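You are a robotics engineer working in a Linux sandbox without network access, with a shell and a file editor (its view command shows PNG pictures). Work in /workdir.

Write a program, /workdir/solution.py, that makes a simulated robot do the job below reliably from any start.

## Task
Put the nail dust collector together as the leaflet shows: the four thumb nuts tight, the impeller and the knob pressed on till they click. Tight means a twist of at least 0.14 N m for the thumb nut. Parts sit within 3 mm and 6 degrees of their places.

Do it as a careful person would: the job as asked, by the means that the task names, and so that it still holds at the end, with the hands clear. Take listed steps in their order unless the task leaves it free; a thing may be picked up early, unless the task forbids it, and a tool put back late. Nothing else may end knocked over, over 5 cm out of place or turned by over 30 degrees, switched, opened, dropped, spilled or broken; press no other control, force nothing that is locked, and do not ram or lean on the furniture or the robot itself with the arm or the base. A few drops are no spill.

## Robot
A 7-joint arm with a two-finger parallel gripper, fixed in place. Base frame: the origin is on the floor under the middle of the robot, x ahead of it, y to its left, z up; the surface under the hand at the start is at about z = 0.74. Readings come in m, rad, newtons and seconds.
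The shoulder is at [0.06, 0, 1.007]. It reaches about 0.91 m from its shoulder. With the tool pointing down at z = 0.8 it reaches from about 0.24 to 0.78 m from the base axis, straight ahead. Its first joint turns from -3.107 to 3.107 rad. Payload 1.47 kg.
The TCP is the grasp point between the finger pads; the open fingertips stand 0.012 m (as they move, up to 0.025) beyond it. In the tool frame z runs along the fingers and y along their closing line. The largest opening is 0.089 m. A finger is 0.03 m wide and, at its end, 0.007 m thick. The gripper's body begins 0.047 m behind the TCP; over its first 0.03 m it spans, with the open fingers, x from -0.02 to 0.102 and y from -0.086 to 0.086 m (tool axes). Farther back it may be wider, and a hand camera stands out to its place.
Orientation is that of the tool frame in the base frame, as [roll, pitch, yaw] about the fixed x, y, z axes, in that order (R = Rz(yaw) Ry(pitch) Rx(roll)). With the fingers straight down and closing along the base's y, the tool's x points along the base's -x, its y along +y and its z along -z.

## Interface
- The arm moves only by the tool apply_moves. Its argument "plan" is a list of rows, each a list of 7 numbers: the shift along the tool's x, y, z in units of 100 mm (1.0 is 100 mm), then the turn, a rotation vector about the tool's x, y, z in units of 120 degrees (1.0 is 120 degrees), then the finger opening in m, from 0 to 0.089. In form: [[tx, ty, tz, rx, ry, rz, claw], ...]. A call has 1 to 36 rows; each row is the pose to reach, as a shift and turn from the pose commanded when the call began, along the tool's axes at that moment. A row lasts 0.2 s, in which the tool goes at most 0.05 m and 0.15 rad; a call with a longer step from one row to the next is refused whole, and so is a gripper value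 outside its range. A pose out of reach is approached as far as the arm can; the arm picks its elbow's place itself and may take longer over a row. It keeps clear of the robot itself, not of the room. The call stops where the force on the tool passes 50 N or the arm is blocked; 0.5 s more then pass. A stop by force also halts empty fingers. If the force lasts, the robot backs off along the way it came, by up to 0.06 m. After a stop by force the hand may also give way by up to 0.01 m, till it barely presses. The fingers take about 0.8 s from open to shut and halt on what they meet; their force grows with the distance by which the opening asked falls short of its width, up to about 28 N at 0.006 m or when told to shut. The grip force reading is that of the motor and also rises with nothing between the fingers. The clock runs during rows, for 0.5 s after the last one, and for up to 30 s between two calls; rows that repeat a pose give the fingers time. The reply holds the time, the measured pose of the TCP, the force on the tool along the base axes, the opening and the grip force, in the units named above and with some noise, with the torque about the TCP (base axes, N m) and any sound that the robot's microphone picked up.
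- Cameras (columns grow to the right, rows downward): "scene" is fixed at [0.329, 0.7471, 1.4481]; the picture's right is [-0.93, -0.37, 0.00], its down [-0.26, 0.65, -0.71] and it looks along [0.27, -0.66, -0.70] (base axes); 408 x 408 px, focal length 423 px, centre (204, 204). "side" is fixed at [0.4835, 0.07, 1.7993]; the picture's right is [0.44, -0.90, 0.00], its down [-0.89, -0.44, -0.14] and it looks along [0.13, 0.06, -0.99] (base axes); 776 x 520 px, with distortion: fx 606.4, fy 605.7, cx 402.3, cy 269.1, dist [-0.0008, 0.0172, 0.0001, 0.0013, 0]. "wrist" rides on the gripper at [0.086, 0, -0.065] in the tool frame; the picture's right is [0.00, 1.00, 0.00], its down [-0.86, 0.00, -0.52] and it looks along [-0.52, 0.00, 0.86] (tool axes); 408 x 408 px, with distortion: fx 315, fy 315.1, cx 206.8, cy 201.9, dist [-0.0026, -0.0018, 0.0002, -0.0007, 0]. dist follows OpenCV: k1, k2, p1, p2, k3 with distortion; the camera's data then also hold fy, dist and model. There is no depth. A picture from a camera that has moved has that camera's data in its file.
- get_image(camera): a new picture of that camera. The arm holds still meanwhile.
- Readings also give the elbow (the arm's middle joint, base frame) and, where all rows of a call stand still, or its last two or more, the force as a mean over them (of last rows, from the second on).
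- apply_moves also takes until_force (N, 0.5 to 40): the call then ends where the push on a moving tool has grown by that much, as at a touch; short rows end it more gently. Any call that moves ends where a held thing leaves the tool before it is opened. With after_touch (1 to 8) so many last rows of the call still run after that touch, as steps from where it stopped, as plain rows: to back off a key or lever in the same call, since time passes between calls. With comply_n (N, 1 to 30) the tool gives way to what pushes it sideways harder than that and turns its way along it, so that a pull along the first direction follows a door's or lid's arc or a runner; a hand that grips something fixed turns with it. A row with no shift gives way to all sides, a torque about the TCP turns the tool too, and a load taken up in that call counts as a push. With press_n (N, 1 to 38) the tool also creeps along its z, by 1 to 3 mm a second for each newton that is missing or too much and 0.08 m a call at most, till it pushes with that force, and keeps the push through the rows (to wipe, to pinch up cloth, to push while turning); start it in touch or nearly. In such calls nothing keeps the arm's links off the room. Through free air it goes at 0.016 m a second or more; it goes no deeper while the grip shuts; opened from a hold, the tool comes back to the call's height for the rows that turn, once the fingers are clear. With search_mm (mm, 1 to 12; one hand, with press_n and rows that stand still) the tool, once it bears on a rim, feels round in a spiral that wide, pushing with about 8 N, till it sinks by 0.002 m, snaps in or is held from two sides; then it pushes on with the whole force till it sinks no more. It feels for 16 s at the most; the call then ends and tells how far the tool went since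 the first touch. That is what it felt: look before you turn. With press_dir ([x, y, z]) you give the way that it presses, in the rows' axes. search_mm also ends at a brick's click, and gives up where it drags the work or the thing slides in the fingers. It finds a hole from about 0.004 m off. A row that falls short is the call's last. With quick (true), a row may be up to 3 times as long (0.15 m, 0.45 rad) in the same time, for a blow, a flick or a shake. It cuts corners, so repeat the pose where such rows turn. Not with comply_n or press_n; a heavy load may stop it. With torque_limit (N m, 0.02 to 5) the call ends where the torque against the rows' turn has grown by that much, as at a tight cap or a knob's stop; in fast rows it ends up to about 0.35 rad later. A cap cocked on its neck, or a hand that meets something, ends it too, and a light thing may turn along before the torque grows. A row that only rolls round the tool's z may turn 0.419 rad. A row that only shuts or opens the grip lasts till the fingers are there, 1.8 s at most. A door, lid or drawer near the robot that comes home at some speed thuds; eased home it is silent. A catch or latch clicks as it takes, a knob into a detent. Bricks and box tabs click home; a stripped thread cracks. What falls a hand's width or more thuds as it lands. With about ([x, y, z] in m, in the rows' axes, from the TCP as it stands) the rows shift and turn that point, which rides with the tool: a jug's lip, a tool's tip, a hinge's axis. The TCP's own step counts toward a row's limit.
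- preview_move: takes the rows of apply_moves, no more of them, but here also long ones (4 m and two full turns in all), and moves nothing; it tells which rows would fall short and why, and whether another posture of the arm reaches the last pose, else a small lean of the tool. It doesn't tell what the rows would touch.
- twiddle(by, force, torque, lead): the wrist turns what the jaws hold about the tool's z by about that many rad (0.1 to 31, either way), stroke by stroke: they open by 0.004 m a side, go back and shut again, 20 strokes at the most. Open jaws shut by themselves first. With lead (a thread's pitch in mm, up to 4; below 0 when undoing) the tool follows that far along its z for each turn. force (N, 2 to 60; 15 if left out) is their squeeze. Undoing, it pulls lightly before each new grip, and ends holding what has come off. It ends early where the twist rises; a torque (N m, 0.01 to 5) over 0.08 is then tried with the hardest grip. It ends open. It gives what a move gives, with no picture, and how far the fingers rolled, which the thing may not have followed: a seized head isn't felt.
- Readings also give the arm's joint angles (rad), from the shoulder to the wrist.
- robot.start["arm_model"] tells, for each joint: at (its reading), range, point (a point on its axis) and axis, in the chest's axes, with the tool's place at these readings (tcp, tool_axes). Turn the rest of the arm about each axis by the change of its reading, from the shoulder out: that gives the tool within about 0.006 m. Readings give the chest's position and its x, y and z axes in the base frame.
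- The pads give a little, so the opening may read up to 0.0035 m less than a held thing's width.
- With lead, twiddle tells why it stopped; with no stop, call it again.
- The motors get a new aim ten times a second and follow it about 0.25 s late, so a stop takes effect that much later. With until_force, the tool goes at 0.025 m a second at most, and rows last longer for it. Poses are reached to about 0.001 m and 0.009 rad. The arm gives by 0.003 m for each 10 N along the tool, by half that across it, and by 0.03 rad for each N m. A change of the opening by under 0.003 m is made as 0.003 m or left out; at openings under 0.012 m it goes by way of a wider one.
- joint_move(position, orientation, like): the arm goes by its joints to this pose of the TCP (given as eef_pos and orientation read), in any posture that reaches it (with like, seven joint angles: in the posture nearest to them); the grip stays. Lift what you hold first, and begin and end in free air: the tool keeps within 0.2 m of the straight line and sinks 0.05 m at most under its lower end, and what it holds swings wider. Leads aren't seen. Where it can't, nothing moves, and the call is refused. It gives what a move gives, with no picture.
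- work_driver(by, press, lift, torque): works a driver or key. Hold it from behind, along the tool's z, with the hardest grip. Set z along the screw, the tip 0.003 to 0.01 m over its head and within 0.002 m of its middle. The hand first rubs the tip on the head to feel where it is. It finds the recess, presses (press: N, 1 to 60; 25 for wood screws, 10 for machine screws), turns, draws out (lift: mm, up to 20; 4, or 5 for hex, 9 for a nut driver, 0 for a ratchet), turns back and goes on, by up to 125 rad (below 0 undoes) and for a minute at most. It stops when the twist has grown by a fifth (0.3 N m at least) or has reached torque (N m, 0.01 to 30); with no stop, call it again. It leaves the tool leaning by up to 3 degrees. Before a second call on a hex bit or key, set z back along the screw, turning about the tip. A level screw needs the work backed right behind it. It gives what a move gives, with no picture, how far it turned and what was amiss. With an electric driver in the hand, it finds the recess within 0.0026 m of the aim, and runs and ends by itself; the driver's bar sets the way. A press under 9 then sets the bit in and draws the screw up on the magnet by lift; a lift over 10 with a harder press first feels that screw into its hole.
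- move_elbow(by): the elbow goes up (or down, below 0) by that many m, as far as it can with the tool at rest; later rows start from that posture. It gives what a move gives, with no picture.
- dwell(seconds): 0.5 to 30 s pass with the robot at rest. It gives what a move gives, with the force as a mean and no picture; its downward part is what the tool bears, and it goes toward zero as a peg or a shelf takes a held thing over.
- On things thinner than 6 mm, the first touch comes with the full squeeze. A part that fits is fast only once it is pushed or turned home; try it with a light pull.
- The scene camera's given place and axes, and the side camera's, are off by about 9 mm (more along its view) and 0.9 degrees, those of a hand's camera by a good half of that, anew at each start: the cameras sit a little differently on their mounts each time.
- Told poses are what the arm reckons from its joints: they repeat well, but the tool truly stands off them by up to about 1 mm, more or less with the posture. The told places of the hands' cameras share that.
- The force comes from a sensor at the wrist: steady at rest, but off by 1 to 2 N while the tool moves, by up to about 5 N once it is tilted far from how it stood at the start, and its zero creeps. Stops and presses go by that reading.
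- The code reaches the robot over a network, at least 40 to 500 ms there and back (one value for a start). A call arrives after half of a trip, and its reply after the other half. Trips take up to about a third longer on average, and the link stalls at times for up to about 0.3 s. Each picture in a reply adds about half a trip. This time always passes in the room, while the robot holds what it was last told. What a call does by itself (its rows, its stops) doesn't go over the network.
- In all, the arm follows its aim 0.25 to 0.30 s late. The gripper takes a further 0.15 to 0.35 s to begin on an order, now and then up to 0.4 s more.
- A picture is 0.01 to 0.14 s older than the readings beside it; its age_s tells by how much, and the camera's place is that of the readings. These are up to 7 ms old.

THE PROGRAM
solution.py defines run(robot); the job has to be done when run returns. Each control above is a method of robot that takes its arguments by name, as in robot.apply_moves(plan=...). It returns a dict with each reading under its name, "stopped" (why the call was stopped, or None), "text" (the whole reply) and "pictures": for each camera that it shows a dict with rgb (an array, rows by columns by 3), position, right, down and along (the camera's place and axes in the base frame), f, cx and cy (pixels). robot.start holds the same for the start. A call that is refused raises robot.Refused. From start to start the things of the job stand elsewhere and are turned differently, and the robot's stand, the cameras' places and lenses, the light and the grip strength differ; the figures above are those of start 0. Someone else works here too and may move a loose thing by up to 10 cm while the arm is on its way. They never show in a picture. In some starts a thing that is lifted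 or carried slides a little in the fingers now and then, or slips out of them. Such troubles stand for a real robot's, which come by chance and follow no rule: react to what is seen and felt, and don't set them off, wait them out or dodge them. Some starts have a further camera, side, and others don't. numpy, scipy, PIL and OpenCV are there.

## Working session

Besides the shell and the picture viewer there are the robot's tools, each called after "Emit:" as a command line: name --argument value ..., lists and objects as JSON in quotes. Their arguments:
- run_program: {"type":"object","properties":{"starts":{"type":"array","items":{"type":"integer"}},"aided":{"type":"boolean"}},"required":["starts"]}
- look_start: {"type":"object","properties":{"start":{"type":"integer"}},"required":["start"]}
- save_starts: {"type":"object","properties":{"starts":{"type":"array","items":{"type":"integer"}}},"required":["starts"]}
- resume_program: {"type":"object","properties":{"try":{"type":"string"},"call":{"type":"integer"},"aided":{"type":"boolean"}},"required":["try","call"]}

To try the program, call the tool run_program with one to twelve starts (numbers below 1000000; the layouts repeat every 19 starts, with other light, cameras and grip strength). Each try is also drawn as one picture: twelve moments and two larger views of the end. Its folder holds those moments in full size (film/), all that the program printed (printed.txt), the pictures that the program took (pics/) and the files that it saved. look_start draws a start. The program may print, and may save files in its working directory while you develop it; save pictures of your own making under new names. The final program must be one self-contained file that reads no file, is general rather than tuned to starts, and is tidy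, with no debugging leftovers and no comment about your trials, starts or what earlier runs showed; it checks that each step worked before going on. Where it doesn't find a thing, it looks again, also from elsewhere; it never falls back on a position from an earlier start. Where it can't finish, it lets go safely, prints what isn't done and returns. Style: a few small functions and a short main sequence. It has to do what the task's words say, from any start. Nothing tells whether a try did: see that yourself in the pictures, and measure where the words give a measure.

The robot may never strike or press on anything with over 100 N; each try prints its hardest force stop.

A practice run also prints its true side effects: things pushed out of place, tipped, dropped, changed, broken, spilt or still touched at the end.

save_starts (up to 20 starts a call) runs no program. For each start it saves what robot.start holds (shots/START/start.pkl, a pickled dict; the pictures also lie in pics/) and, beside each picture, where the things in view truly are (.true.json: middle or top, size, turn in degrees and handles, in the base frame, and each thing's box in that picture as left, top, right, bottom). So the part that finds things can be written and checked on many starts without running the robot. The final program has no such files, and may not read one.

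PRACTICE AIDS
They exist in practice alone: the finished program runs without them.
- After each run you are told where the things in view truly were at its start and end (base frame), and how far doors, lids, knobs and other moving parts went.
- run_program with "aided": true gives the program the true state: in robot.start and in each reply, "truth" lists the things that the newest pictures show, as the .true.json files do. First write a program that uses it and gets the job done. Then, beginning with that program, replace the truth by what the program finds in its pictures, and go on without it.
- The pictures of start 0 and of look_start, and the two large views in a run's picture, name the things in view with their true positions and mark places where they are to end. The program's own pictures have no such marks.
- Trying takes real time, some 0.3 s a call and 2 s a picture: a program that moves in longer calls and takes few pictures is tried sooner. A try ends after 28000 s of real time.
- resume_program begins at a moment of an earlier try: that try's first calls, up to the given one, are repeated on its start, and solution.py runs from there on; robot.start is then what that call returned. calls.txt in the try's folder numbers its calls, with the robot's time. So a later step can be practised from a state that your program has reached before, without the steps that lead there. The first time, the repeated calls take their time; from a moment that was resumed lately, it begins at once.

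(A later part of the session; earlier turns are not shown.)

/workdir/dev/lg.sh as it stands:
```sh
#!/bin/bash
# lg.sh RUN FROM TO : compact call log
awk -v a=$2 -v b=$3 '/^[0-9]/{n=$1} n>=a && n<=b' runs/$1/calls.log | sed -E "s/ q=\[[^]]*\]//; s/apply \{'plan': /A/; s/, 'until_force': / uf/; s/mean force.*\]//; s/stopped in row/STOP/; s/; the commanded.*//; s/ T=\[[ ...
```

```bash
cd /workdir && dev/lg.sh 018_start9 29 45 180; echo; grep -n "50 N\|force on the tool passed\|stopped" runs/018_start9/calls.log | grep -v "changed by as much" | cut -c1-330
```

```text
29 PIC 10
   fit#10 base 0.92 d=[0.2,-0.3,0.3] r=[0.0,0.0,-0.0] at=[0.7174,0.2515,0.7819] truth[0.718,0.252,0.782] y-90.0 t0
   fit#10 sleev 0.94 d=[0.3,-0.2,0.4] r=[0.0,0.0,0.0] at=[0.7587,0.3108,0.7751] truth[0.758,0.311,0.774] y0.0 t0
== 0 call 29 t=84.5 real=182
30 A13 t=88.3 p=[0.5862,0.2472,0.8912] o=[3.141,-0.005,0.523] F=[0.2,0.0,-0.1] w=0.0888 
31 PIC 11
   fit#11 sleev 0.90 d=[-0.1,0.2,0.0] r=[0.0,0.0,0.0] at=[0.5873,0.2462,0.7538] truth[0.588,0.247,0.754] y-90.0 t0
32 A1 t=90.2 p=[0.5863,0.2473,0.8912] o=[3.141,-0.005,0.523] F=[0.1,0.0,-0.1] w=0.0252 
33 A7 t=92.2 p=[0.5871,0.247,0.7931] o=[3.142,-0.001,0.524] F=[0.0,-0.1,0.0] w=0.0252 
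34 A7 uf5 t=94.2 p=[0.5867,0.2476,0.7744] o=[3.142,-0.001,0.524] F=[-0.1,-0.1,-0.1] w=0.0252 
35 A1 t=95.3 p=[0.5866,0.2476,0.7744] o=[3.142,-0.001,0.524] F=[-0.1,0.0,0.0] w=0.0 
>> Trying again: the sleeve was not gripped.
36 A3 t=96.5 p=[0.5866,0.2476,0.7744] o=[3.142,-0.001,0.524] F=[-0.1,-0.1,0.1] w=0.0 
37 A20 t=101.1 p=[0.5871,0.2486,0.8923] o=[3.142,-0.001,0.524] F=[0.0,0.1,-0.3] w=0.0 
38 A21 t=106.7 p=[0.6468,-0.0091,1.0903] o=[3.14,-0.431,-0.019] F=[-0.1,-0.2,-0.2] w=0.0888 
39 PIC 12
40 A19 t=111.2 p=[0.6465,0.2509,1.0894] o=[3.14,-0.433,0.4] F=[-0.3,-0.2,-0.1] w=0.0888 
41 PIC 13
42 A16 t=115.1 p=[0.6019,0.4889,1.0842] o=[3.138,-0.607,0.73] F=[-0.3,-0.5,0.1] w=0.0888 
43 PIC 14
44 A15 t=120.5 p=[0.554,0.2962,0.8916] o=[3.14,-0.004,0.525] F=[-0.1,-0.1,-0.2] w=0.0888 
45 PIC 15
   fit#15 sleev 0.92 d=[0.3,0.3,0.0] r=[0.0,0.0,0.0] at=[0.5545,0.296,0.7541] truth[0.555,0.297,0.754] y-3.0 t0

157:97 apply {'plan': 1} t=229.3 p=[0.7186, 0.2714, 0.8234] o=[-3.14, -0.319, 0.525] F=[-0.1, 0.0, 0.5] T=[-0.01, 0.02, 0.02] w=0.0059 q=[0.199, 0.796, 0.239, 1.435, -0.194, 0.618, -0.044] mean force: [-2.08, -0.6, 4.42] / stops so far: 1, the hardest at 50 N / stopped in row 1: the force on the tool passed its limit at 50 N (th
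158:98 apply {'plan': 6} t=231.1 p=[0.7177, 0.2711, 0.8572] o=[-3.14, -0.318, 0.525] F=[0.0, -0.2, 0.1] T=[0.03, 0.03, 0.02] w=0.0148 q=[0.194, 0.744, 0.251, 1.422, -0.18, 0.684, -0.049] stops so far: 1, the hardest at 50 N
163:100 apply {'plan': 16} t=235.7 p=[0.5757, 0.4145, 0.8903] o=[3.138, -0.174, 0.785] F=[0.0, 0.1, 0.2] T=[-0.01, 0.02, 0.01] w=0.0888 q=[0.419, 0.62, 0.333, 1.484, -0.225, 0.901, 0.017] stops so far: 1, the hardest at 50 N
166:102 apply {'plan': 1} t=237.4 p=[0.5756, 0.4147, 0.8904] o=[3.138, -0.174, 0.785] F=[0.0, 0.1, 0.1] T=[-0.01, 0.02, 0.01] w=0.0412 q=[0.419, 0.62, 0.333, 1.484, -0.225, 0.901, 0.017] mean force: [0.0, 0.04, 0.17] / stops so far: 1, the hardest at 50 N
167:103 apply {'plan': 6} t=239.2 p=[0.5761, 0.4146, 0.8087] o=[3.138, -0.174, 0.785] F=[-0.1, -0.1, 0.0] T=[0.01, 0.0, 0.02] w=0.0412 q=[0.436, 0.733, 0.297, 1.543, -0.265, 0.73, 0.042] stops so far: 1, the hardest at 50 N
168:104 apply {'plan': 6, 'until_force': 5} t=241.0 p=[0.5762, 0.4152, 0.7909] o=[3.138, -0.174, 0.785] F=[-0.1, 0.1, 0.0] T=[-0.02, 0.0, 0.01] w=0.0412 q=[0.443, 0.763, 0.288, 1.545, -0.274, 0.698, 0.049] stops so far: 1, the hardest at 50 N
169:105 apply {'plan': 1} t=242.4 p=[0.5763, 0.4152, 0.7912] o=[3.138, -0.174, 0.785] F=[0.1, 0.0, 0.5] T=[-0.01, 0.02, 0.01] w=0.0328 q=[0.443, 0.763, 0.288, 1.545, -0.274, 0.698, 0.049] mean force: [-0.05, -0.01, 0.29] / stops so far: 1, the hardest at 50 N
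170:106 apply {'plan': 21} t=247.2 p=[0.718, 0.272, 0.905] o=[3.138, -0.171, 0.27] F=[-0.2, 0.2, -0.4] T=[-0.03, -0.01, 0.01] w=0.0328 q=[0.304, 0.805, 0.161, 1.101, -0.162, 1.077, 0.202] stops so far: 1, the hardest at 50 N
176:108 apply {'plan': 7} t=249.4 p=[0.7217, 0.2724, 0.8564] o=[3.138, -0.173, 0.27] F=[-0.1, 0.0, -0.1] T=[-0.02, 0.01, 0.02] w=0.0328 q=[0.305, 0.86, 0.152, 1.147, -0.171, 0.976, 0.208] stops so far: 1, the hardest at 50 N
189:117 apply {'plan': 3} t=265.0 p=[0.722, 0.2723, 0.856] o=[3.14, -0.171, 0.271] F=[0.1, 0.0, -0.4] T=[-0.01, 0.04, 0.02] w=0.0328 q=[0.304, 0.862, 0.152, 1.143, -0.166, 0.977, 0.204] stops so far: 1, the hardest at 50 N
190:118 apply {'plan': 2} t=266.0 p=[0.7219, 0.2722, 0.8556] o=[3.14, -0.171, 0.271] F=[0.0, 0.0, -0.4] T=[-0.01, 0.02, 0.02] w=0.0328 q=[0.304, 0.864, 0.152, 1.143, -0.166, 0.977, 0.204] stops so far: 1, the hardest at 50 N
215:139 apply {'plan': 3} t=309.4 p=[0.7239, 0.2719, 0.856] o=[3.138, -0.171, 0.264] F=[-0.2, 0.2, -0.3] T=[-0.03, -0.01, 0.02] w=0.0328 q=[0.311, 0.869, 0.143, 1.129, -0.162, 0.983, 0.209] stops so far: 1, the hardest at 50 N
216:140 apply {'plan': 2} t=310.3 p=[0.7235, 0.2726, 0.8558] o=[3.137, -0.171, 0.264] F=[-0.2, 0.3, -0.2] T=[-0.05, -0.04, 0.0] w=0.0328 q=[0.312, 0.869, 0.143, 1.131, -0.162, 0.983, 0.211] stops so far: 1, the hardest at 50 N
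269:189 apply {'plan': 2} t=394.3 p=[0.7276, 0.273, 0.8556] o=[3.138, -0.096, 0.257] F=[-0.3, 0.3, 0.0] T=[-0.06, -0.04, 0.01] w=0.0325 q=[0.33, 0.984, 0.131, 0.904, -0.136, 1.164, 0.19] stops so far: 1, the hardest at 50 N
271:190 apply {'plan': 3} t=395.5 p=[0.7277, 0.273, 0.8554] o=[3.138, -0.096, 0.257] F=[-0.3, 0.4, -0.2] T=[-0.06, -0.03, 0.01] w=0.0325 q=[0.33, 0.984, 0.131, 0.904, -0.136, 1.166, 0.19] mean force: [-0.27, 0.39, -0.2] / stops so far: 1, the hardest at 50 N
272:191 apply {'plan': 25} t=401.9 p=[0.5365, 0.4584, 0.8205] o=[-3.14, -0.101, 0.785] F=[-0.4, 0.3, 0.2] T=[-0.04, -0.04, 0.0] w=0.0325 q=[0.572, 0.75, 0.26, 1.438, -0.223, 0.878, 0.105] stops so far: 1, the hardest at 50 N
274:193 apply {'plan': 1} t=408.4 p=[0.5362, 0.4583, 0.7913] o=[-3.14, -0.1, 0.785] F=[-0.4, 0.3, 0.1] T=[-0.04, -0.05, 0.01] w=0.0412 q=[0.578, 0.796, 0.25, 1.45, -0.236, 0.822, 0.112] mean force: [-0.27, 0.13, 0.17] / stops so far: 1, the hardest at 50 N
275:194 apply {'plan': 6} t=410.2 p=[0.5367, 0.4579, 0.8259] o=[-3.14, -0.1, 0.785] F=[-0.2, 0.1, 0.0] T=[-0.03, -0.02, 0.01] w=0.0412 q=[0.572, 0.744, 0.26, 1.436, -0.22, 0.89, 0.103] stops so far: 1, the hardest at 50 N
276:195 apply {'plan': 11} t=413.0 p=[0.5365, 0.4588, 0.892] o=[-3.14, -0.101, 0.785] F=[-0.2, 0.4, 0.0] T=[-0.05, -0.01, 0.0] w=0.0412 q=[0.569, 0.665, 0.278, 1.37, -0.195, 1.031, 0.087] stops so far: 1, the hardest at 50 N
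277:196 apply {'plan': 32} t=420.8 p=[0.6483, -0.0087, 1.0897] o=[3.141, -0.435, -0.011] F=[-0.3, 0.2, 0.2] T=[-0.02, -0.01, 0.01] w=0.0888 q=[0.005, 0.042, -0.021, 1.798, 0.003, 0.867, -0.007] stops so far: 1, the hardest at 50 N
279:198 apply {'plan': 19} t=425.3 p=[0.6464, 0.2501, 1.0899] o=[-3.142, -0.436, 0.403] F=[-0.2, -0.1, 0.2] T=[0.02, -0.02, 0.02] w=0.0888 q=[0.243, 0.216, 0.183, 1.581, -0.056, 0.911, 0.033] stops so far: 1, the hardest at 50 N
281:200 apply {'plan': 16} t=429.2 p=[0.602, 0.4889, 1.0849] o=[3.14, -0.611, 0.731] F=[-0.6, -0.3, 0.4] T=[0.01, -0.03, 0.0] w=0.0888 q=[0.515, 0.466, 0.293, 1.351, -0.202, 0.737, 0.113] stops so far: 1, the hardest at 50 N
283:202 apply {'plan': 11} t=433.6 p=[0.5332, 0.4564, 0.8913] o=[-3.138, -0.171, 0.783] F=[-0.4, 0.1, 0.1] T=[-0.02, -0.05, 0.01] w=0.0888 q=[0.541, 0.599, 0.29, 1.504, -0.201, 0.894, 0.098] stops so far: 1, the hardest at 50 N
286:204 apply {'plan': 1} t=435.6 p=[0.5333, 0.4566, 0.8916] o=[-3.138, -0.171, 0.783] F=[-0.3, 0.2, 0.1] T=[-0.03, -0.03, 0.0] w=0.0403 q=[0.541, 0.599, 0.29, 1.504, -0.201, 0.894, 0.098] mean force: [-0.32, 0.14, 0.16] / stops so far: 1, the hardest at 50 N
287:205 apply {'plan': 6} t=437.3 p=[0.5333, 0.4565, 0.8063] o=[-3.138, -0.171, 0.783] F=[-0.3, 0.1, 0.0] T=[-0.01, -0.04, 0.01] w=0.0403 q=[0.559, 0.717, 0.257, 1.567, -0.241, 0.716, 0.124] stops so far: 1, the hardest at 50 N
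288:206 apply {'plan': 7, 'until_force': 5} t=439.3 p=[0.533, 0.4556, 0.7879] o=[-3.138, -0.171, 0.783] F=[-0.5, 0.2, 0.0] T=[-0.04, -0.06, 0.0] w=0.0403 q=[0.562, 0.745, 0.248, 1.574, -0.25, 0.679, 0.129] stops so far: 1, the hardest at 50 N
289:207 apply {'plan': 1} t=440.7 p=[0.5326, 0.4564, 0.7882] o=[-3.138, -0.173, 0.783] F=[-0.5, 0.3, 0.3] T=[-0.02, -0.06, 0.0] w=0.0325 q=[0.564, 0.745, 0.248, 1.574, -0.25, 0.679, 0.131] mean force: [-0.5, 0.24, 0.23] / stops so far: 1, the hardest at 50 N
290:208 apply {'plan': 24} t=446.1 p=[0.7187, 0.271, 0.9058] o=[3.133, -0.176, 0.274] F=[-0.3, 0.0, -0.3] T=[0.0, -0.04, 0.01] w=0.0325 q=[0.33, 0.798, 0.115, 1.11, -0.129, 1.066, 0.183] stops so far: 1, the hardest at 50 N
296:210 apply {'plan': 7} t=448.3 p=[0.7178, 0.2719, 0.851] o=[3.142, -0.174, 0.266] F=[-0.4, 0.1, 0.0] T=[-0.02, -0.04, 0.01] w=0.0325 q=[0.328, 0.845, 0.11, 1.187, -0.129, 0.944, 0.197] stops so far: 1, the hardest at 50 N
315:225 apply {'plan': 1} t=481.8 p=[0.7182, 0.2704, 0.8308] o=[3.141, -0.169, 0.263] F=[-0.4, -0.1, -0.2] T=[0.01, -0.06, 0.03] w=0.0412 q=[0.33, 0.871, 0.105, 1.199, -0.129, 0.909, 0.197] mean force: [-0.96, 0.02, -0.22] / stops so far: 1, the hardest at 50 N
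316:226 apply {'plan': 6} t=483.5 p=[0.7184, 0.2704, 0.8663] o=[3.141, -0.169, 0.263] F=[-0.5, -0.1, -0.2] T=[0.02, -0.06, 0.01] w=0.0412 q=[0.328, 0.831, 0.108, 1.164, -0.122, 0.983, 0.19] stops so far: 1, the hardest at 50 N
321:228 apply {'plan': 1} t=485.3 p=[0.7183, 0.2705, 0.8651] o=[3.141, -0.169, 0.263] F=[-0.6, 0.0, -0.1] T=[0.0, -0.08, 0.01] w=0.0 q=[0.328, 0.833, 0.108, 1.166, -0.122, 0.981, 0.19] mean force: [-0.51, 0.09, -0.13] / stops so far: 1, the hardest at 50 N
322:229 apply {'plan': 8} t=487.5 p=[0.7281, 0.2752, 0.8493] o=[-3.142, -0.178, 0.389] F=[-0.3, 0.0, -0.1] T=[0.01, -0.05, 0.01] w=0.0 q=[0.311, 0.894, 0.136, 1.11, -0.127, 0.967, 0.059] stops so far: 1, the hardest at 50 N
324:231 apply {'plan': 10, 'press_n': 12, 'press_dir': [-0.175, -0.0, 0.985], 'comply_n': 2} t=492.7 p=[0.7278, 0.2751, 0.8422] o=[-3.138, -0.174, 0.387] F=[-1.0, -0.3, 12.2] T=[-0.1, 0.08, 0.0] w=0.0 q=[0.309, 0.904, 0.136, 1.11, -0.126, 0.96, 0.059] mean force: [-2.58, -1.17, 10.25] / stops so far: 1, the hardest at 50 N
325:232 apply {'plan': 10, 'press_n': 25, 'press_dir': [-0.173, 0.004, 0.985], 'comply_n': 2} t=495.3 p=[0.7282, 0.2754, 0.8418] o=[3.138, -0.15, 0.394] F=[0.3, 0.3, 24.0] T=[-0.07, 0.19, 0.0] w=0.0 q=[0.318, 0.934, 0.133, 1.052, -0.129, 1.012, 0.056] mean force: [-1.97, -0.7, 22.11] / stops so far: 1, the hardest at 50 N
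326:233 apply {'plan': 10, 'press_n': 38, 'press_dir': [-0.149, -0.004, 0.989], 'comply_n': 2} t=498.4 p=[0.7296, 0.2759, 0.8406] o=[3.14, -0.103, 0.394] F=[-1.3, -0.7, 2.3] T=[-0.02, 0.07, 0.02] w=0.0 q=[0.328, 1.004, 0.129, 0.916, -0.124, 1.124, 0.047] mean force: [-0.36, 0.13, 35.04] / heard: snap / stops so far: 2, the harde
327:234 apply {'plan': 12} t=501.4 p=[0.7295, 0.2761, 0.8845] o=[3.14, -0.105, 0.393] F=[-0.5, 0.2, -0.2] T=[-0.03, -0.06, 0.01] w=0.0 q=[0.333, 0.976, 0.131, 0.841, -0.119, 1.225, 0.042] stops so far: 2, the hardest at 50 N
329:235 apply {'plan': 22} t=509.2 p=[0.6724, 0.4918, 0.8912] o=[-3.14, -0.679, 1.448] F=[-0.6, -0.2, 0.3] T=[-0.02, -0.05, -0.08] w=0.0888 q=[0.216, 1.056, 0.667, 1.047, -0.024, 0.73, -0.972] stops so far: 2, the hardest at 50 N
332:237 apply {'plan': 1} t=511.2 p=[0.6725, 0.4916, 0.8912] o=[-3.14, -0.679, 1.448] F=[-0.6, -0.1, 0.4] T=[-0.04, -0.05, -0.07] w=0.0272 q=[0.216, 1.056, 0.667, 1.047, -0.024, 0.73, -0.972] mean force: [-0.59, -0.07, 0.29] / stops so far: 2, the hardest at 50 N
333:238 apply {'plan': 1} t=512.0 p=[0.6725, 0.4925, 0.8873] o=[3.138, -0.674, 1.457] F=[-0.8, -0.2, 0.5] T=[-0.04, -0.07, -0.09] w=0.0272 q=[0.22, 1.061, 0.663, 1.044, -0.028, 0.728, -0.977] stops so far: 2, the hardest at 50 N
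334:239 apply {'plan': 15, 'until_force': 5} t=515.6 p=[0.6723, 0.4922, 0.8441] o=[3.138, -0.674, 1.457] F=[-0.8, -0.1, 0.4] T=[-0.04, -0.08, -0.1] w=0.0272 q=[0.222, 1.124, 0.658, 1.063, -0.033, 0.66, -1.009] stops so far: 2, the hardest at 50 N
335:240 apply {'plan': 1} t=516.9 p=[0.6727, 0.4921, 0.8445] o=[3.138, -0.676, 1.457] F=[-0.4, 0.2, 0.4] T=[0.21, -0.24, -0.04] w=0.0179 q=[0.222, 1.124, 0.658, 1.059, -0.031, 0.661, -1.011] mean force: [-0.7, -0.31, 0.58] / stops so far: 2, the hardest at 50 N
336:241 apply {'plan': 28} t=523.3 p=[0.5764, 0.5497, 0.8691] o=[-3.138, -0.683, 0.0] F=[-0.5, -0.2, -3.3] T=[0.24, 0.0, 0.03] w=0.0179 q=[1.283, 0.927, -0.552, 1.281, -0.227, 0.632, 1.175] stops so far: 2, the hardest at 50 N
338:243 apply {'plan': 1} t=529.1 p=[0.5768, 0.5498, 0.8444] o=[3.135, -0.677, 0.006] F=[-0.4, -0.3, -0.1] T=[0.04, -0.04, 0.06] w=0.0269 q=[1.276, 0.969, -0.545, 1.274, -0.225, 0.607, 1.189] mean force: [-0.47, -0.27, -0.6] / stops so far: 2, the hardest at 50 N
339:244 apply {'plan': 6} t=530.9 p=[0.5769, 0.5498, 0.8793] o=[3.136, -0.677, 0.005] F=[-0.6, -0.2, -0.2] T=[0.04, -0.07, 0.04] w=0.0269 q=[1.276, 0.915, -0.543, 1.264, -0.227, 0.661, 1.157] stops so far: 2, the hardest at 50 N
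340:245 apply {'plan': 11} t=533.8 p=[0.5821, 0.4075, 0.8917] o=[-3.14, -0.003, 0.002] F=[-0.4, -0.2, -0.1] T=[0.03, -0.05, 0.0] w=0.0888 q=[0.796, 0.757, -0.213, 1.182, 0.155, 1.215, 0.585] stops so far: 2, the hardest at 50 N
343:247 apply {'plan': 1} t=535.6 p=[0.582, 0.4078, 0.8925] o=[-3.14, -0.003, 0.002] F=[-0.3, -0.1, -0.2] T=[0.02, -0.04, 0.0] w=0.0263 q=[0.796, 0.757, -0.213, 1.18, 0.155, 1.216, 0.585] mean force: [-0.39, -0.14, -0.21] / stops so far: 2, the hardest at 50 N
344:248 apply {'plan': 1} t=536.3 p=[0.5851, 0.4081, 0.8839] o=[3.138, 0.003, 0.002] F=[-0.4, -0.2, 0.2] T=[0.01, -0.05, 0.0] w=0.0263 q=[0.789, 0.785, -0.209, 1.154, 0.157, 1.222, 0.583] stops so far: 2, the hardest at 50 N
345:249 apply {'plan': 15, 'until_force': 5} t=539.9 p=[0.5849, 0.4081, 0.8411] o=[3.138, 0.003, 0.002] F=[-0.5, -0.1, -0.1] T=[0.01, -0.08, 0.0] w=0.0263 q=[0.787, 0.822, -0.199, 1.216, 0.162, 1.124, 0.578] stops so far: 2, the hardest at 50 N
346:250 apply {'plan': 1} t=541.3 p=[0.5849, 0.4081, 0.8409] o=[3.138, 0.003, 0.002] F=[-1.1, -0.3, 0.6] T=[-0.15, 0.04, 0.03] w=0.0179 q=[0.789, 0.822, -0.201, 1.216, 0.162, 1.124, 0.578] mean force: [-0.6, -0.1, 0.12] / stops so far: 2, the hardest at 50 N
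347:251 apply {'plan': 26} t=547.1 p=[0.6477, 0.2509, 0.9201] o=[3.14, 0.002, -1.576] F=[-0.5, -0.1, -2.9] T=[0.05, 0.15, 0.0] w=0.0179 q=[0.759, 0.693, -0.538, 1.285, 0.353, 1.257, 1.792] stops so far: 2, the hardest at 50 N
353:253 apply {'plan': 7} t=549.5 p=[0.646, 0.2548, 0.8738] o=[-3.13, -0.028, -1.59] F=[-0.4, 0.0, -3.1] T=[0.04, 0.17, 0.01] w=0.0179 q=[0.787, 0.731, -0.531, 1.361, 0.347, 1.143, 1.817] stops so far: 2, the hardest at 50 N
366:262 apply {'plan': 3} t=565.7 p=[0.6459, 0.2529, 0.8738] o=[-3.134, -0.028, -1.588] F=[-0.5, -0.1, -3.0] T=[0.06, 0.14, 0.01] w=0.0185 q=[0.778, 0.731, -0.524, 1.358, 0.342, 1.15, 1.815] stops so far: 2, the hardest at 50 N
367:263 apply {'plan': 2} t=566.7 p=[0.6455, 0.2543, 0.8736] o=[-3.128, -0.03, -1.58] F=[-0.3, -0.1, -3.3] T=[0.06, 0.17, 0.01] w=0.0185 q=[0.785, 0.728, -0.524, 1.368, 0.339, 1.138, 1.812] stops so far: 2, the hardest at 50 N
379:271 apply {'plan': 1} t=580.0 p=[0.6448, 0.2568, 0.8644] o=[-3.108, -0.073, -1.574] F=[-0.5, 0.1, -0.3] T=[-0.01, -0.08, 0.01] w=0.028 q=[0.812, 0.744, -0.532, 1.379, 0.302, 1.11, 1.84] mean force: [-0.02, -0.44, -0.56] / stops so far: 2, the hardest at 50 N
380:272 apply {'plan': 6} t=581.8 p=[0.6451, 0.257, 0.899] o=[-3.112, -0.077, -1.583] F=[-0.5, 0.0, -0.2] T=[0.01, -0.08, 0.01] w=0.028 q=[0.806, 0.717, -0.541, 1.316, 0.283, 1.201, 1.857] stops so far: 2, the hardest at 50 N
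< truncated lines 81-158 >
...[-1.4, -0.3, -0.2] T=[0.07, -0.21, -0.01] w=0.0328 q=[-0.003, 0.449, -0.04, 1.909, 0.024, 0.785, -0.051] stops so far: 2, the hardest at 50 N
792:603 apply {'plan': 16} t=1200.0 p=[0.6056, -0.0215, 0.9085] o=[-3.142, 0.004, -0.003] F=[-1.2, -0.6, -0.4] T=[0.11, -0.18, -0.01] w=0.0328 q=[-0.002, 0.309, -0.042, 1.819, 0.016, 1.018, -0.045] stops so far: 2, the hardest at 50 N
793:604 apply {'plan': 10} t=1203.5 p=[0.6476, -0.0084, 1.0894] o=[-3.14, -0.438, -0.019] F=[-1.4, -0.7, 0.0] T=[0.13, -0.18, 0.06] w=0.0888 q=[0.017, 0.037, -0.033, 1.806, 0.002, 0.86, 0.003] stops so far: 2, the hardest at 50 N
795:606 apply {'plan': 19} t=1208.0 p=[0.6464, 0.2496, 1.0911] o=[3.14, -0.433, 0.398] F=[-1.3, -0.9, 0.0] T=[0.17, -0.16, 0.04] w=0.0888 q=[0.253, 0.218, 0.171, 1.574, -0.056, 0.92, 0.038] stops so far: 2, the hardest at 50 N
797:608 apply {'plan': 16} t=1211.9 p=[0.602, 0.4892, 1.0842] o=[3.14, -0.611, 0.733] F=[-1.6, -1.1, 0.3] T=[0.14, -0.17, -0.02] w=0.0888 q=[0.522, 0.466, 0.284, 1.351, -0.195, 0.735, 0.108] stops so far: 2, the hardest at 50 N
799:610 apply {'plan': 33} t=1220.0 p=[0.607, -0.0205, 0.9078] o=[-3.142, 0.004, -0.004] F=[-1.3, -0.6, -0.2] T=[0.11, -0.19, -0.01] w=0.0888 q=[-0.024, 0.312, -0.016, 1.813, 0.007, 1.019, -0.037] stops so far: 2, the hardest at 50 N
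802:612 apply {'plan': 1} t=1221.8 p=[0.6073, -0.0207, 0.9078] o=[-3.142, 0.004, -0.004] F=[-1.4, -0.4, -0.2] T=[0.08, -0.21, -0.01] w=0.0328 q=[-0.024, 0.314, -0.016, 1.812, 0.007, 1.019, -0.038] mean force: [-1.29, -0.47, -0.1] / stops so far: 2, the hardest at 50 N
803:613 apply {'plan': 8} t=1223.9 p=[0.6074, -0.022, 0.7992] o=[-3.14, 0.004, -0.004] F=[-1.1, -0.5, 0.1] T=[0.09, -0.18, -0.01] w=0.0328 q=[-0.028, 0.48, -0.014, 1.908, 0.01, 0.757, -0.044] stops so far: 2, the hardest at 50 N
804:614 apply {'plan': 8, 'until_force': 5} t=1226.1 p=[0.6061, -0.0212, 0.7771] o=[-3.136, -0.004, -0.003] F=[-1.2, -0.4, 0.0] T=[0.09, -0.18, 0.0] w=0.0328 q=[-0.031, 0.515, -0.01, 1.927, 0.016, 0.696, -0.049] stops so far: 2, the hardest at 50 N
805:615 apply {'plan': 1} t=1227.3 p=[0.6062, -0.0211, 0.7773] o=[-3.136, -0.004, -0.003] F=[-1.1, -0.4, 0.2] T=[0.09, -0.18, 0.0] w=0.0241 q=[-0.031, 0.515, -0.01, 1.927, 0.016, 0.696, -0.049] mean force: [-1.14, -0.42, 0.04] / stops so far: 2, the hardest at 50 N
806:616 apply {'plan': 24} t=1232.7 p=[0.6843, 0.1819, 0.908] o=[3.142, -0.005, 0.264] F=[-1.3, -0.5, -0.1] T=[0.1, -0.2, 0.0] w=0.0241 q=[0.216, 0.682, 0.099, 1.248, -0.066, 1.21, 0.056] stops so far: 2, the hardest at 50 N
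812:618 apply {'plan': 2} t=1233.9 p=[0.6837, 0.1813, 0.9005] o=[3.142, -0.005, 0.264] F=[-1.3, -0.6, 0.1] T=[0.11, -0.19, 0.0] w=0.0241 q=[0.216, 0.684, 0.099, 1.269, -0.068, 1.187, 0.056] stops so far: 2, the hardest at 50 N
825:627 apply {'plan': 3} t=1249.9 p=[0.6842, 0.18, 0.9005] o=[-3.138, 0.003, 0.263] F=[-1.2, -0.5, -0.4] T=[0.1, -0.18, 0.0] w=0.0241 q=[0.213, 0.693, 0.099, 1.251, -0.065, 1.204, 0.051] stops so far: 2, the hardest at 50 N
826:628 apply {'plan': 2} t=1250.9 p=[0.6842, 0.1813, 0.9005] o=[3.139, -0.009, 0.255] F=[-1.2, -0.5, -0.3] T=[0.1, -0.18, 0.0] w=0.0241 q=[0.218, 0.684, 0.096, 1.269, -0.068, 1.185, 0.065] stops so far: 2, the hardest at 50 N
855:653 apply {'plan': 3} t=1294.3 p=[0.6867, 0.1811, 0.9001] o=[3.138, -0.007, 0.258] F=[-1.1, -0.5, -0.5] T=[0.1, -0.17, 0.0] w=0.0235 q=[0.22, 0.695, 0.096, 1.25, -0.068, 1.194, 0.059] stops so far: 2, the hardest at 50 N
856:654 apply {'plan': 2} t=1295.3 p=[0.6848, 0.1812, 0.9] o=[-3.136, -0.004, 0.258] F=[-1.3, -0.3, -0.3] T=[0.07, -0.2, -0.01] w=0.0235 q=[0.215, 0.689, 0.099, 1.258, -0.061, 1.192, 0.054] stops so far: 2, the hardest at 50 N
881:675 apply {'plan': 6, 'until_force': 8} t=1331.4 p=[0.6855, 0.182, 0.8833] o=[3.14, -0.014, 0.251] F=[0.6, -0.4, 7.8] T=[0.11, -0.19, 0.0] w=0.0235 q=[0.22, 0.696, 0.093, 1.297, -0.068, 1.136, 0.068] stops so far: 2, the hardest at 50 N
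884:678 apply {'plan': 6, 'until_force': 8} t=1336.1 p=[0.6853, 0.182, 0.8835] o=[-3.14, -0.012, 0.262] F=[7.2, 0.4, 5.9] T=[0.13, -0.37, 0.01] w=0.0235 q=[0.218, 0.696, 0.096, 1.297, -0.066, 1.14, 0.056] stops so far: 2, the hardest at 50 N
887:681 apply {'plan': 6, 'until_force': 8} t=1340.6 p=[0.6852, 0.1819, 0.8833] o=[-3.137, -0.011, 0.252] F=[-0.1, -0.4, 7.9] T=[0.08, -0.21, 0.0] w=0.0235 q=[0.216, 0.698, 0.096, 1.295, -0.063, 1.14, 0.063] stops so far: 2, the hardest at 50 N
929:723 apply {'plan': 3} t=1406.7 p=[0.6868, 0.1819, 0.9001] o=[-3.142, 0.002, 0.258] F=[-1.5, -0.6, -0.6] T=[0.12, -0.23, -0.01] w=0.0235 q=[0.222, 0.703, 0.093, 1.232, -0.065, 1.21, 0.058] stops so far: 2, the hardest at 50 N
931:724 apply {'plan': 3} t=1407.8 p=[0.6868, 0.182, 0.8998] o=[-3.142, 0.002, 0.258] F=[-1.4, -0.5, -0.2] T=[0.1, -0.22, -0.01] w=0.0235 q=[0.222, 0.705, 0.093, 1.232, -0.065, 1.21, 0.058] mean force: [-1.44, -0.56, -0.26] / stops so far: 2, the hardest at 50 N
932:725 apply {'plan': 23} t=1413.5 p=[0.6072, -0.0209, 0.8006] o=[-3.142, -0.005, 0.0] F=[-1.5, -0.5, -0.1] T=[0.1, -0.23, -0.01] w=0.0235 q=[-0.024, 0.471, -0.014, 1.92, 0.009, 0.745, -0.045] stops so far: 2, the hardest at 50 N
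934:727 apply {'plan': 1} t=1419.5 p=[0.6067, -0.0213, 0.7773] o=[-3.142, -0.005, 0.0] F=[-1.4, -0.5, -0.2] T=[0.09, -0.21, -0.01] w=0.0328 q=[-0.026, 0.515, -0.014, 1.927, 0.01, 0.695, -0.045] mean force: [-1.36, -0.48, -0.14] / stops so far: 2, the hardest at 50 N
935:728 apply {'plan': 6} t=1421.2 p=[0.6064, -0.0212, 0.8124] o=[-3.142, -0.005, 0.0] F=[-1.4, -0.6, -0.2] T=[0.12, -0.21, -0.01] w=0.0328 q=[-0.024, 0.449, -0.016, 1.916, 0.009, 0.773, -0.045] stops so far: 2, the hardest at 50 N
936:729 apply {'plan': 16} t=1425.0 p=[0.6064, -0.0215, 0.9088] o=[-3.142, -0.005, 0.0] F=[-1.2, -0.6, -0.2] T=[0.11, -0.2, -0.02] w=0.0328 q=[-0.024, 0.305, -0.016, 1.824, 0.005, 1.009, -0.044] stops so far: 2, the hardest at 50 N
937:730 apply {'plan': 10} t=1428.2 p=[0.6474, -0.0085, 1.0895] o=[-3.138, -0.435, -0.018] F=[-1.5, -0.8, -0.3] T=[0.15, -0.22, 0.06] w=0.0885 q=[-0.009, 0.04, -0.007, 1.799, 0.003, 0.867, 0.0] stops so far: 2, the hardest at 50 N
939:732 apply {'plan': 19} t=1432.7 p=[0.6459, 0.2501, 1.0897] o=[-3.14, -0.435, 0.4] F=[-1.3, -0.9, 0.1] T=[0.15, -0.17, 0.02] w=0.0885 q=[0.232, 0.216, 0.195, 1.581, -0.059, 0.913, 0.04] stops so far: 2, the hardest at 50 N
941:734 apply {'plan': 16} t=1436.6 p=[0.602, 0.4889, 1.085] o=[-3.141, -0.611, 0.733] F=[-1.6, -1.1, 0.4] T=[0.14, -0.18, -0.04] w=0.0885 q=[0.506, 0.468, 0.304, 1.351, -0.206, 0.737, 0.113] stops so far: 2, the hardest at 50 N
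943:736 apply {'plan': 33} t=1444.4 p=[0.608, -0.0203, 0.9086] o=[3.142, -0.007, -0.002] F=[-1.2, -0.5, 0.1] T=[0.09, -0.2, -0.02] w=0.0885 q=[-0.04, 0.309, 0.003, 1.82, -0.002, 1.005, -0.035] stops so far: 2, the hardest at 50 N
946:738 apply {'plan': 1} t=1446.1 p=[0.6081, -0.0202, 0.9086] o=[3.142, -0.007, -0.002] F=[-1.3, -0.5, 0.1] T=[0.09, -0.21, -0.02] w=0.0328 q=[-0.04, 0.309, 0.003, 1.819, -0.002, 1.005, -0.035] mean force: [-1.31, -0.51, 0.05] / stops so far: 2, the hardest at 50 N
947:739 apply {'plan': 8} t=1448.3 p=[0.6071, -0.0217, 0.7993] o=[-3.141, -0.005, -0.002] F=[-1.3, -0.4, 0.1] T=[0.08, -0.21, -0.01] w=0.0328 q=[-0.04, 0.475, 0.002, 1.918, -0.002, 0.744, -0.038] stops so far: 2, the hardest at 50 N
948:740 apply {'plan': 8, 'until_force': 5} t=1450.5 p=[0.6065, -0.0212, 0.7778] o=[-3.141, -0.003, -0.002] F=[-1.2, -0.6, 0.2] T=[0.11, -0.2, -0.02] w=0.0328 q=[-0.04, 0.515, 0.002, 1.927, -0.002, 0.696, -0.037] stops so far: 2, the hardest at 50 N
949:741 apply {'plan': 1} t=1451.7 p=[0.6065, -0.0212, 0.7778] o=[-3.141, -0.003, -0.002] F=[-1.3, -0.6, 0.2] T=[0.1, -0.2, -0.02] w=0.0241 q=[-0.04, 0.515, 0.002, 1.927, -0.002, 0.696, -0.037] mean force: [-1.32, -0.54, 0.15] / stops so far: 2, the hardest at 50 N
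950:742 apply {'plan': 24} t=1457.1 p=[0.6831, 0.1811, 0.908] o=[-3.141, 0.0, 0.258] F=[-1.2, -0.7, 0.0] T=[0.13, -0.2, -0.02] w=0.0241 q=[0.209, 0.682, 0.112, 1.248, -0.075, 1.216, 0.063] stops so far: 2, the hardest at 50 N
956:744 apply {'plan': 2} t=1458.3 p=[0.6829, 0.1808, 0.9003] o=[-3.141, 0.002, 0.258] F=[-1.3, -0.5, 0.2] T=[0.09, -0.19, -0.02] w=0.0241 q=[0.209, 0.686, 0.11, 1.264, -0.075, 1.197, 0.065] stops so far: 2, the hardest at 50 N
969:753 apply {'plan': 3} t=1475.5 p=[0.6834, 0.1794, 0.9008] o=[-3.142, -0.005, 0.249] F=[-1.3, -0.6, -0.2] T=[0.1, -0.2, -0.02] w=0.0241 q=[0.208, 0.681, 0.108, 1.272, -0.073, 1.187, 0.068] stops so far: 2, the hardest at 50 N
970:754 apply {'plan': 2} t=1476.5 p=[0.6841, 0.1806, 0.9009] o=[-3.138, 0.0, 0.255] F=[-1.3, -0.5, 0.0] T=[0.1, -0.2, -0.01] w=0.0241 q=[0.208, 0.689, 0.11, 1.255, -0.072, 1.201, 0.063] stops so far: 2, the hardest at 50 N
1003:783 apply {'plan': 6, 'until_force': 8} t=1524.8 p=[0.6842, 0.1808, 0.884] o=[3.14, -0.009, 0.253] F=[2.6, 1.3, 7.7] T=[0.18, -0.26, -0.01] w=0.0241 q=[0.211, 0.695, 0.105, 1.3, -0.075, 1.141, 0.07] stops so far: 2, the hardest at 50 N
1019:799 apply {'plan': 5} t=1548.8 p=[0.6823, 0.1787, 0.9001] o=[-3.141, 0.007, 0.251] F=[-1.2, -0.6, 0.0] T=[0.13, -0.18, -0.01] w=0.0241 q=[0.209, 0.686, 0.105, 1.262, -0.07, 1.203, 0.065] stops so far: 2, the hardest at 50 N
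1020:800 apply {'plan': 2} t=1549.8 p=[0.6827, 0.1802, 0.9008] o=[-3.141, 0.007, 0.251] F=[-1.3, -0.7, -0.1] T=[0.12, -0.22, -0.01] w=0.0241 q=[0.213, 0.691, 0.105, 1.253, -0.07, 1.208, 0.066] stops so far: 2, the hardest at 50 N
1065:841 apply {'plan': 3} t=1629.1 p=[0.6835, 0.1787, 0.9011] o=[3.14, 0.0, 0.239] F=[-1.5, -0.8, -0.1] T=[0.15, -0.24, -0.01] w=0.0241 q=[0.215, 0.684, 0.098, 1.264, -0.07, 1.196, 0.077] stops so far: 2, the hardest at 50 N
1067:842 apply {'plan': 3} t=1630.3 p=[0.6835, 0.1785, 0.9008] o=[3.14, 0.0, 0.239] F=[-1.3, -0.6, -0.1] T=[0.11, -0.2, -0.01] w=0.0241 q=[0.215, 0.684, 0.098, 1.264, -0.07, 1.197, 0.077] mean force: [-1.3, -0.69, -0.15] / stops so far: 2, the hardest at 50 N
1068:843 apply {'plan': 22} t=1635.7 p=[0.6066, -0.0214, 0.8005] o=[-3.14, 0.0, 0.0] F=[-1.5, -0.8, 0.0] T=[0.14, -0.24, -0.01] w=0.0241 q=[-0.035, 0.473, -0.005, 1.915, 0.007, 0.756, -0.044] stops so far: 2, the hardest at 50 N
1070:845 apply {'plan': 1} t=1641.2 p=[0.6059, -0.0216, 0.7778] o=[-3.14, 0.002, 0.0] F=[-1.4, -0.6, 0.3] T=[0.11, -0.23, -0.01] w=0.0328 q=[-0.035, 0.517, -0.005, 1.923, 0.007, 0.703, -0.045] mean force: [-1.47, -0.61, 0.34] / stops so far: 2, the hardest at 50 N
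1071:846 apply {'plan': 6} t=1642.9 p=[0.6057, -0.0214, 0.8129] o=[-3.14, 0.0, 0.0] F=[-1.5, -0.7, 0.2] T=[0.12, -0.23, -0.01] w=0.0328 q=[-0.035, 0.447, -0.005, 1.913, 0.007, 0.782, -0.044] stops so far: 2, the hardest at 50 N
1072:847 apply {'plan': 16} t=1646.7 p=[0.6052, -0.0214, 0.908] o=[-3.14, 0.002, 0.0] F=[-1.5, -0.8, 0.2] T=[0.14, -0.24, -0.01] w=0.0328 q=[-0.035, 0.307, -0.007, 1.822, 0.005, 1.014, -0.042] stops so far: 2, the hardest at 50 N
1073:848 apply {'plan': 10} t=1650.3 p=[0.6468, -0.0088, 1.0904] o=[3.139, -0.435, -0.016] F=[-1.5, -0.8, 0.2] T=[0.14, -0.2, 0.06] w=0.0888 q=[-0.016, 0.037, 0.002, 1.801, -0.003, 0.867, 0.003] stops so far: 2, the hardest at 50 N
1075:850 apply {'plan': 19} t=1654.8 p=[0.6459, 0.2505, 1.0901] o=[3.14, -0.438, 0.4] F=[-1.4, -0.9, 0.3] T=[0.14, -0.18, 0.03] w=0.0888 q=[0.225, 0.215, 0.204, 1.585, -0.066, 0.909, 0.045] stops so far: 2, the hardest at 50 N
1077:852 apply {'plan': 16} t=1658.7 p=[0.6023, 0.4888, 1.0846] o=[3.14, -0.613, 0.733] F=[-1.6, -1.0, 0.3] T=[0.12, -0.19, -0.04] w=0.0888 q=[0.501, 0.468, 0.311, 1.353, -0.213, 0.735, 0.119] stops so far: 2, the hardest at 50 N
1079:854 apply {'plan': 33} t=1666.6 p=[0.6073, -0.0203, 0.9084] o=[-3.135, 0.0, 0.001] F=[-1.3, -0.6, 0.1] T=[0.1, -0.2, -0.01] w=0.0888 q=[-0.051, 0.311, 0.012, 1.813, 0.003, 1.016, -0.042] stops so far: 2, the hardest at 50 N
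1082:856 apply {'plan': 1} t=1668.3 p=[0.6073, -0.0202, 0.9085] o=[-3.135, 0.0, 0.001] F=[-1.5, -0.7, 0.2] T=[0.12, -0.23, -0.01] w=0.0328 q=[-0.051, 0.311, 0.012, 1.813, 0.003, 1.016, -0.042] mean force: [-1.48, -0.58, 0.16] / stops so far: 2, the hardest at 50 N
1083:857 apply {'plan': 8} t=1670.5 p=[0.6069, -0.0226, 0.7992] o=[-3.141, -0.002, 0.002] F=[-1.5, -0.6, 0.4] T=[0.11, -0.25, 0.0] w=0.0328 q=[-0.047, 0.475, 0.007, 1.916, -0.005, 0.749, -0.038] stops so far: 2, the hardest at 50 N
1084:858 apply {'plan': 8, 'until_force': 5} t=1672.6 p=[0.6062, -0.0216, 0.7778] o=[-3.141, -0.002, 0.002] F=[-1.5, -0.5, 0.2] T=[0.1, -0.23, 0.0] w=0.0328 q=[-0.047, 0.517, 0.007, 1.923, -0.007, 0.7, -0.037] stops so far: 2, the hardest at 50 N
1085:859 apply {'plan': 1} t=1673.8 p=[0.6062, -0.0217, 0.7779] o=[-3.141, -0.002, 0.002] F=[-1.2, -0.8, 0.3] T=[0.12, -0.19, 0.0] w=0.0241 q=[-0.047, 0.517, 0.007, 1.923, -0.007, 0.7, -0.037] mean force: [-1.34, -0.65, 0.3] / stops so far: 2, the hardest at 50 N
1086:860 apply {'plan': 24} t=1679.2 p=[0.6816, 0.1798, 0.9081] o=[3.14, 0.0, 0.235] F=[-1.3, -0.7, 0.1] T=[0.11, -0.21, -0.01] w=0.0241 q=[0.206, 0.674, 0.113, 1.262, -0.079, 1.21, 0.087] stops so far: 2, the hardest at 50 N
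1092:862 apply {'plan': 2} t=1680.4 p=[0.6813, 0.1796, 0.9014] o=[3.138, 0.0, 0.235] F=[-1.2, -0.6, 0.1] T=[0.1, -0.2, 0.0] w=0.0241 q=[0.206, 0.675, 0.113, 1.278, -0.079, 1.192, 0.089] stops so far: 2, the hardest at 50 N
1111:877 apply {'plan': 3} t=1707.8 p=[0.6819, 0.1785, 0.9012] o=[3.14, -0.002, 0.241] F=[-1.5, -0.8, 0.0] T=[0.12, -0.24, 0.0] w=0.0241 q=[0.204, 0.677, 0.112, 1.278, -0.077, 1.19, 0.079] stops so far: 2, the hardest at 50 N
1112:878 apply {'plan': 2} t=1708.8 p=[0.6814, 0.1792, 0.9007] o=[3.14, -0.002, 0.241] F=[-1.3, -0.7, 0.1] T=[0.1, -0.22, 0.0] w=0.0241 q=[0.206, 0.675, 0.112, 1.279, -0.077, 1.19, 0.08] stops so far: 2, the hardest at 50 N
1155:917 apply {'plan': 6, 'until_force': 8} t=1770.0 p=[0.682, 0.1797, 0.884] o=[3.14, -0.01, 0.241] F=[-0.9, 2.9, 8.3] T=[0.2, -0.18, -0.01] w=0.0241 q=[0.209, 0.684, 0.106, 1.316, -0.077, 1.134, 0.082] stops so far: 2, the hardest at 50 N
1158:920 apply {'plan': 6, 'until_force': 8} t=1774.7 p=[0.6819, 0.1796, 0.884] o=[-3.142, -0.011, 0.241] F=[1.6, 3.9, 7.3] T=[0.2, -0.25, -0.01] w=0.0241 q=[0.206, 0.682, 0.108, 1.319, -0.075, 1.133, 0.08] stops so far: 2, the hardest at 50 N
1165:927 apply {'plan': 3} t=1787.1 p=[0.6825, 0.1781, 0.9007] o=[3.14, 0.0, 0.241] F=[-1.4, -0.6, 0.3] T=[0.1, -0.23, -0.01] w=0.0241 q=[0.208, 0.681, 0.105, 1.272, -0.073, 1.192, 0.077] stops so far: 2, the hardest at 50 N
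1166:928 apply {'plan': 2} t=1788.1 p=[0.682, 0.1791, 0.9009] o=[3.14, 0.0, 0.241] F=[-1.3, -0.8, 0.3] T=[0.12, -0.22, 0.0] w=0.0241 q=[0.209, 0.679, 0.106, 1.274, -0.075, 1.192, 0.079] stops so far: 2, the hardest at 50 N
1213:971 apply {'plan': 3} t=1870.4 p=[0.6833, 0.1771, 0.9017] o=[3.141, -0.007, 0.237] F=[-1.3, -0.5, 0.1] T=[0.08, -0.22, -0.02] w=0.0241 q=[0.208, 0.675, 0.103, 1.278, -0.068, 1.185, 0.075] stops so far: 2, the hardest at 50 N
```

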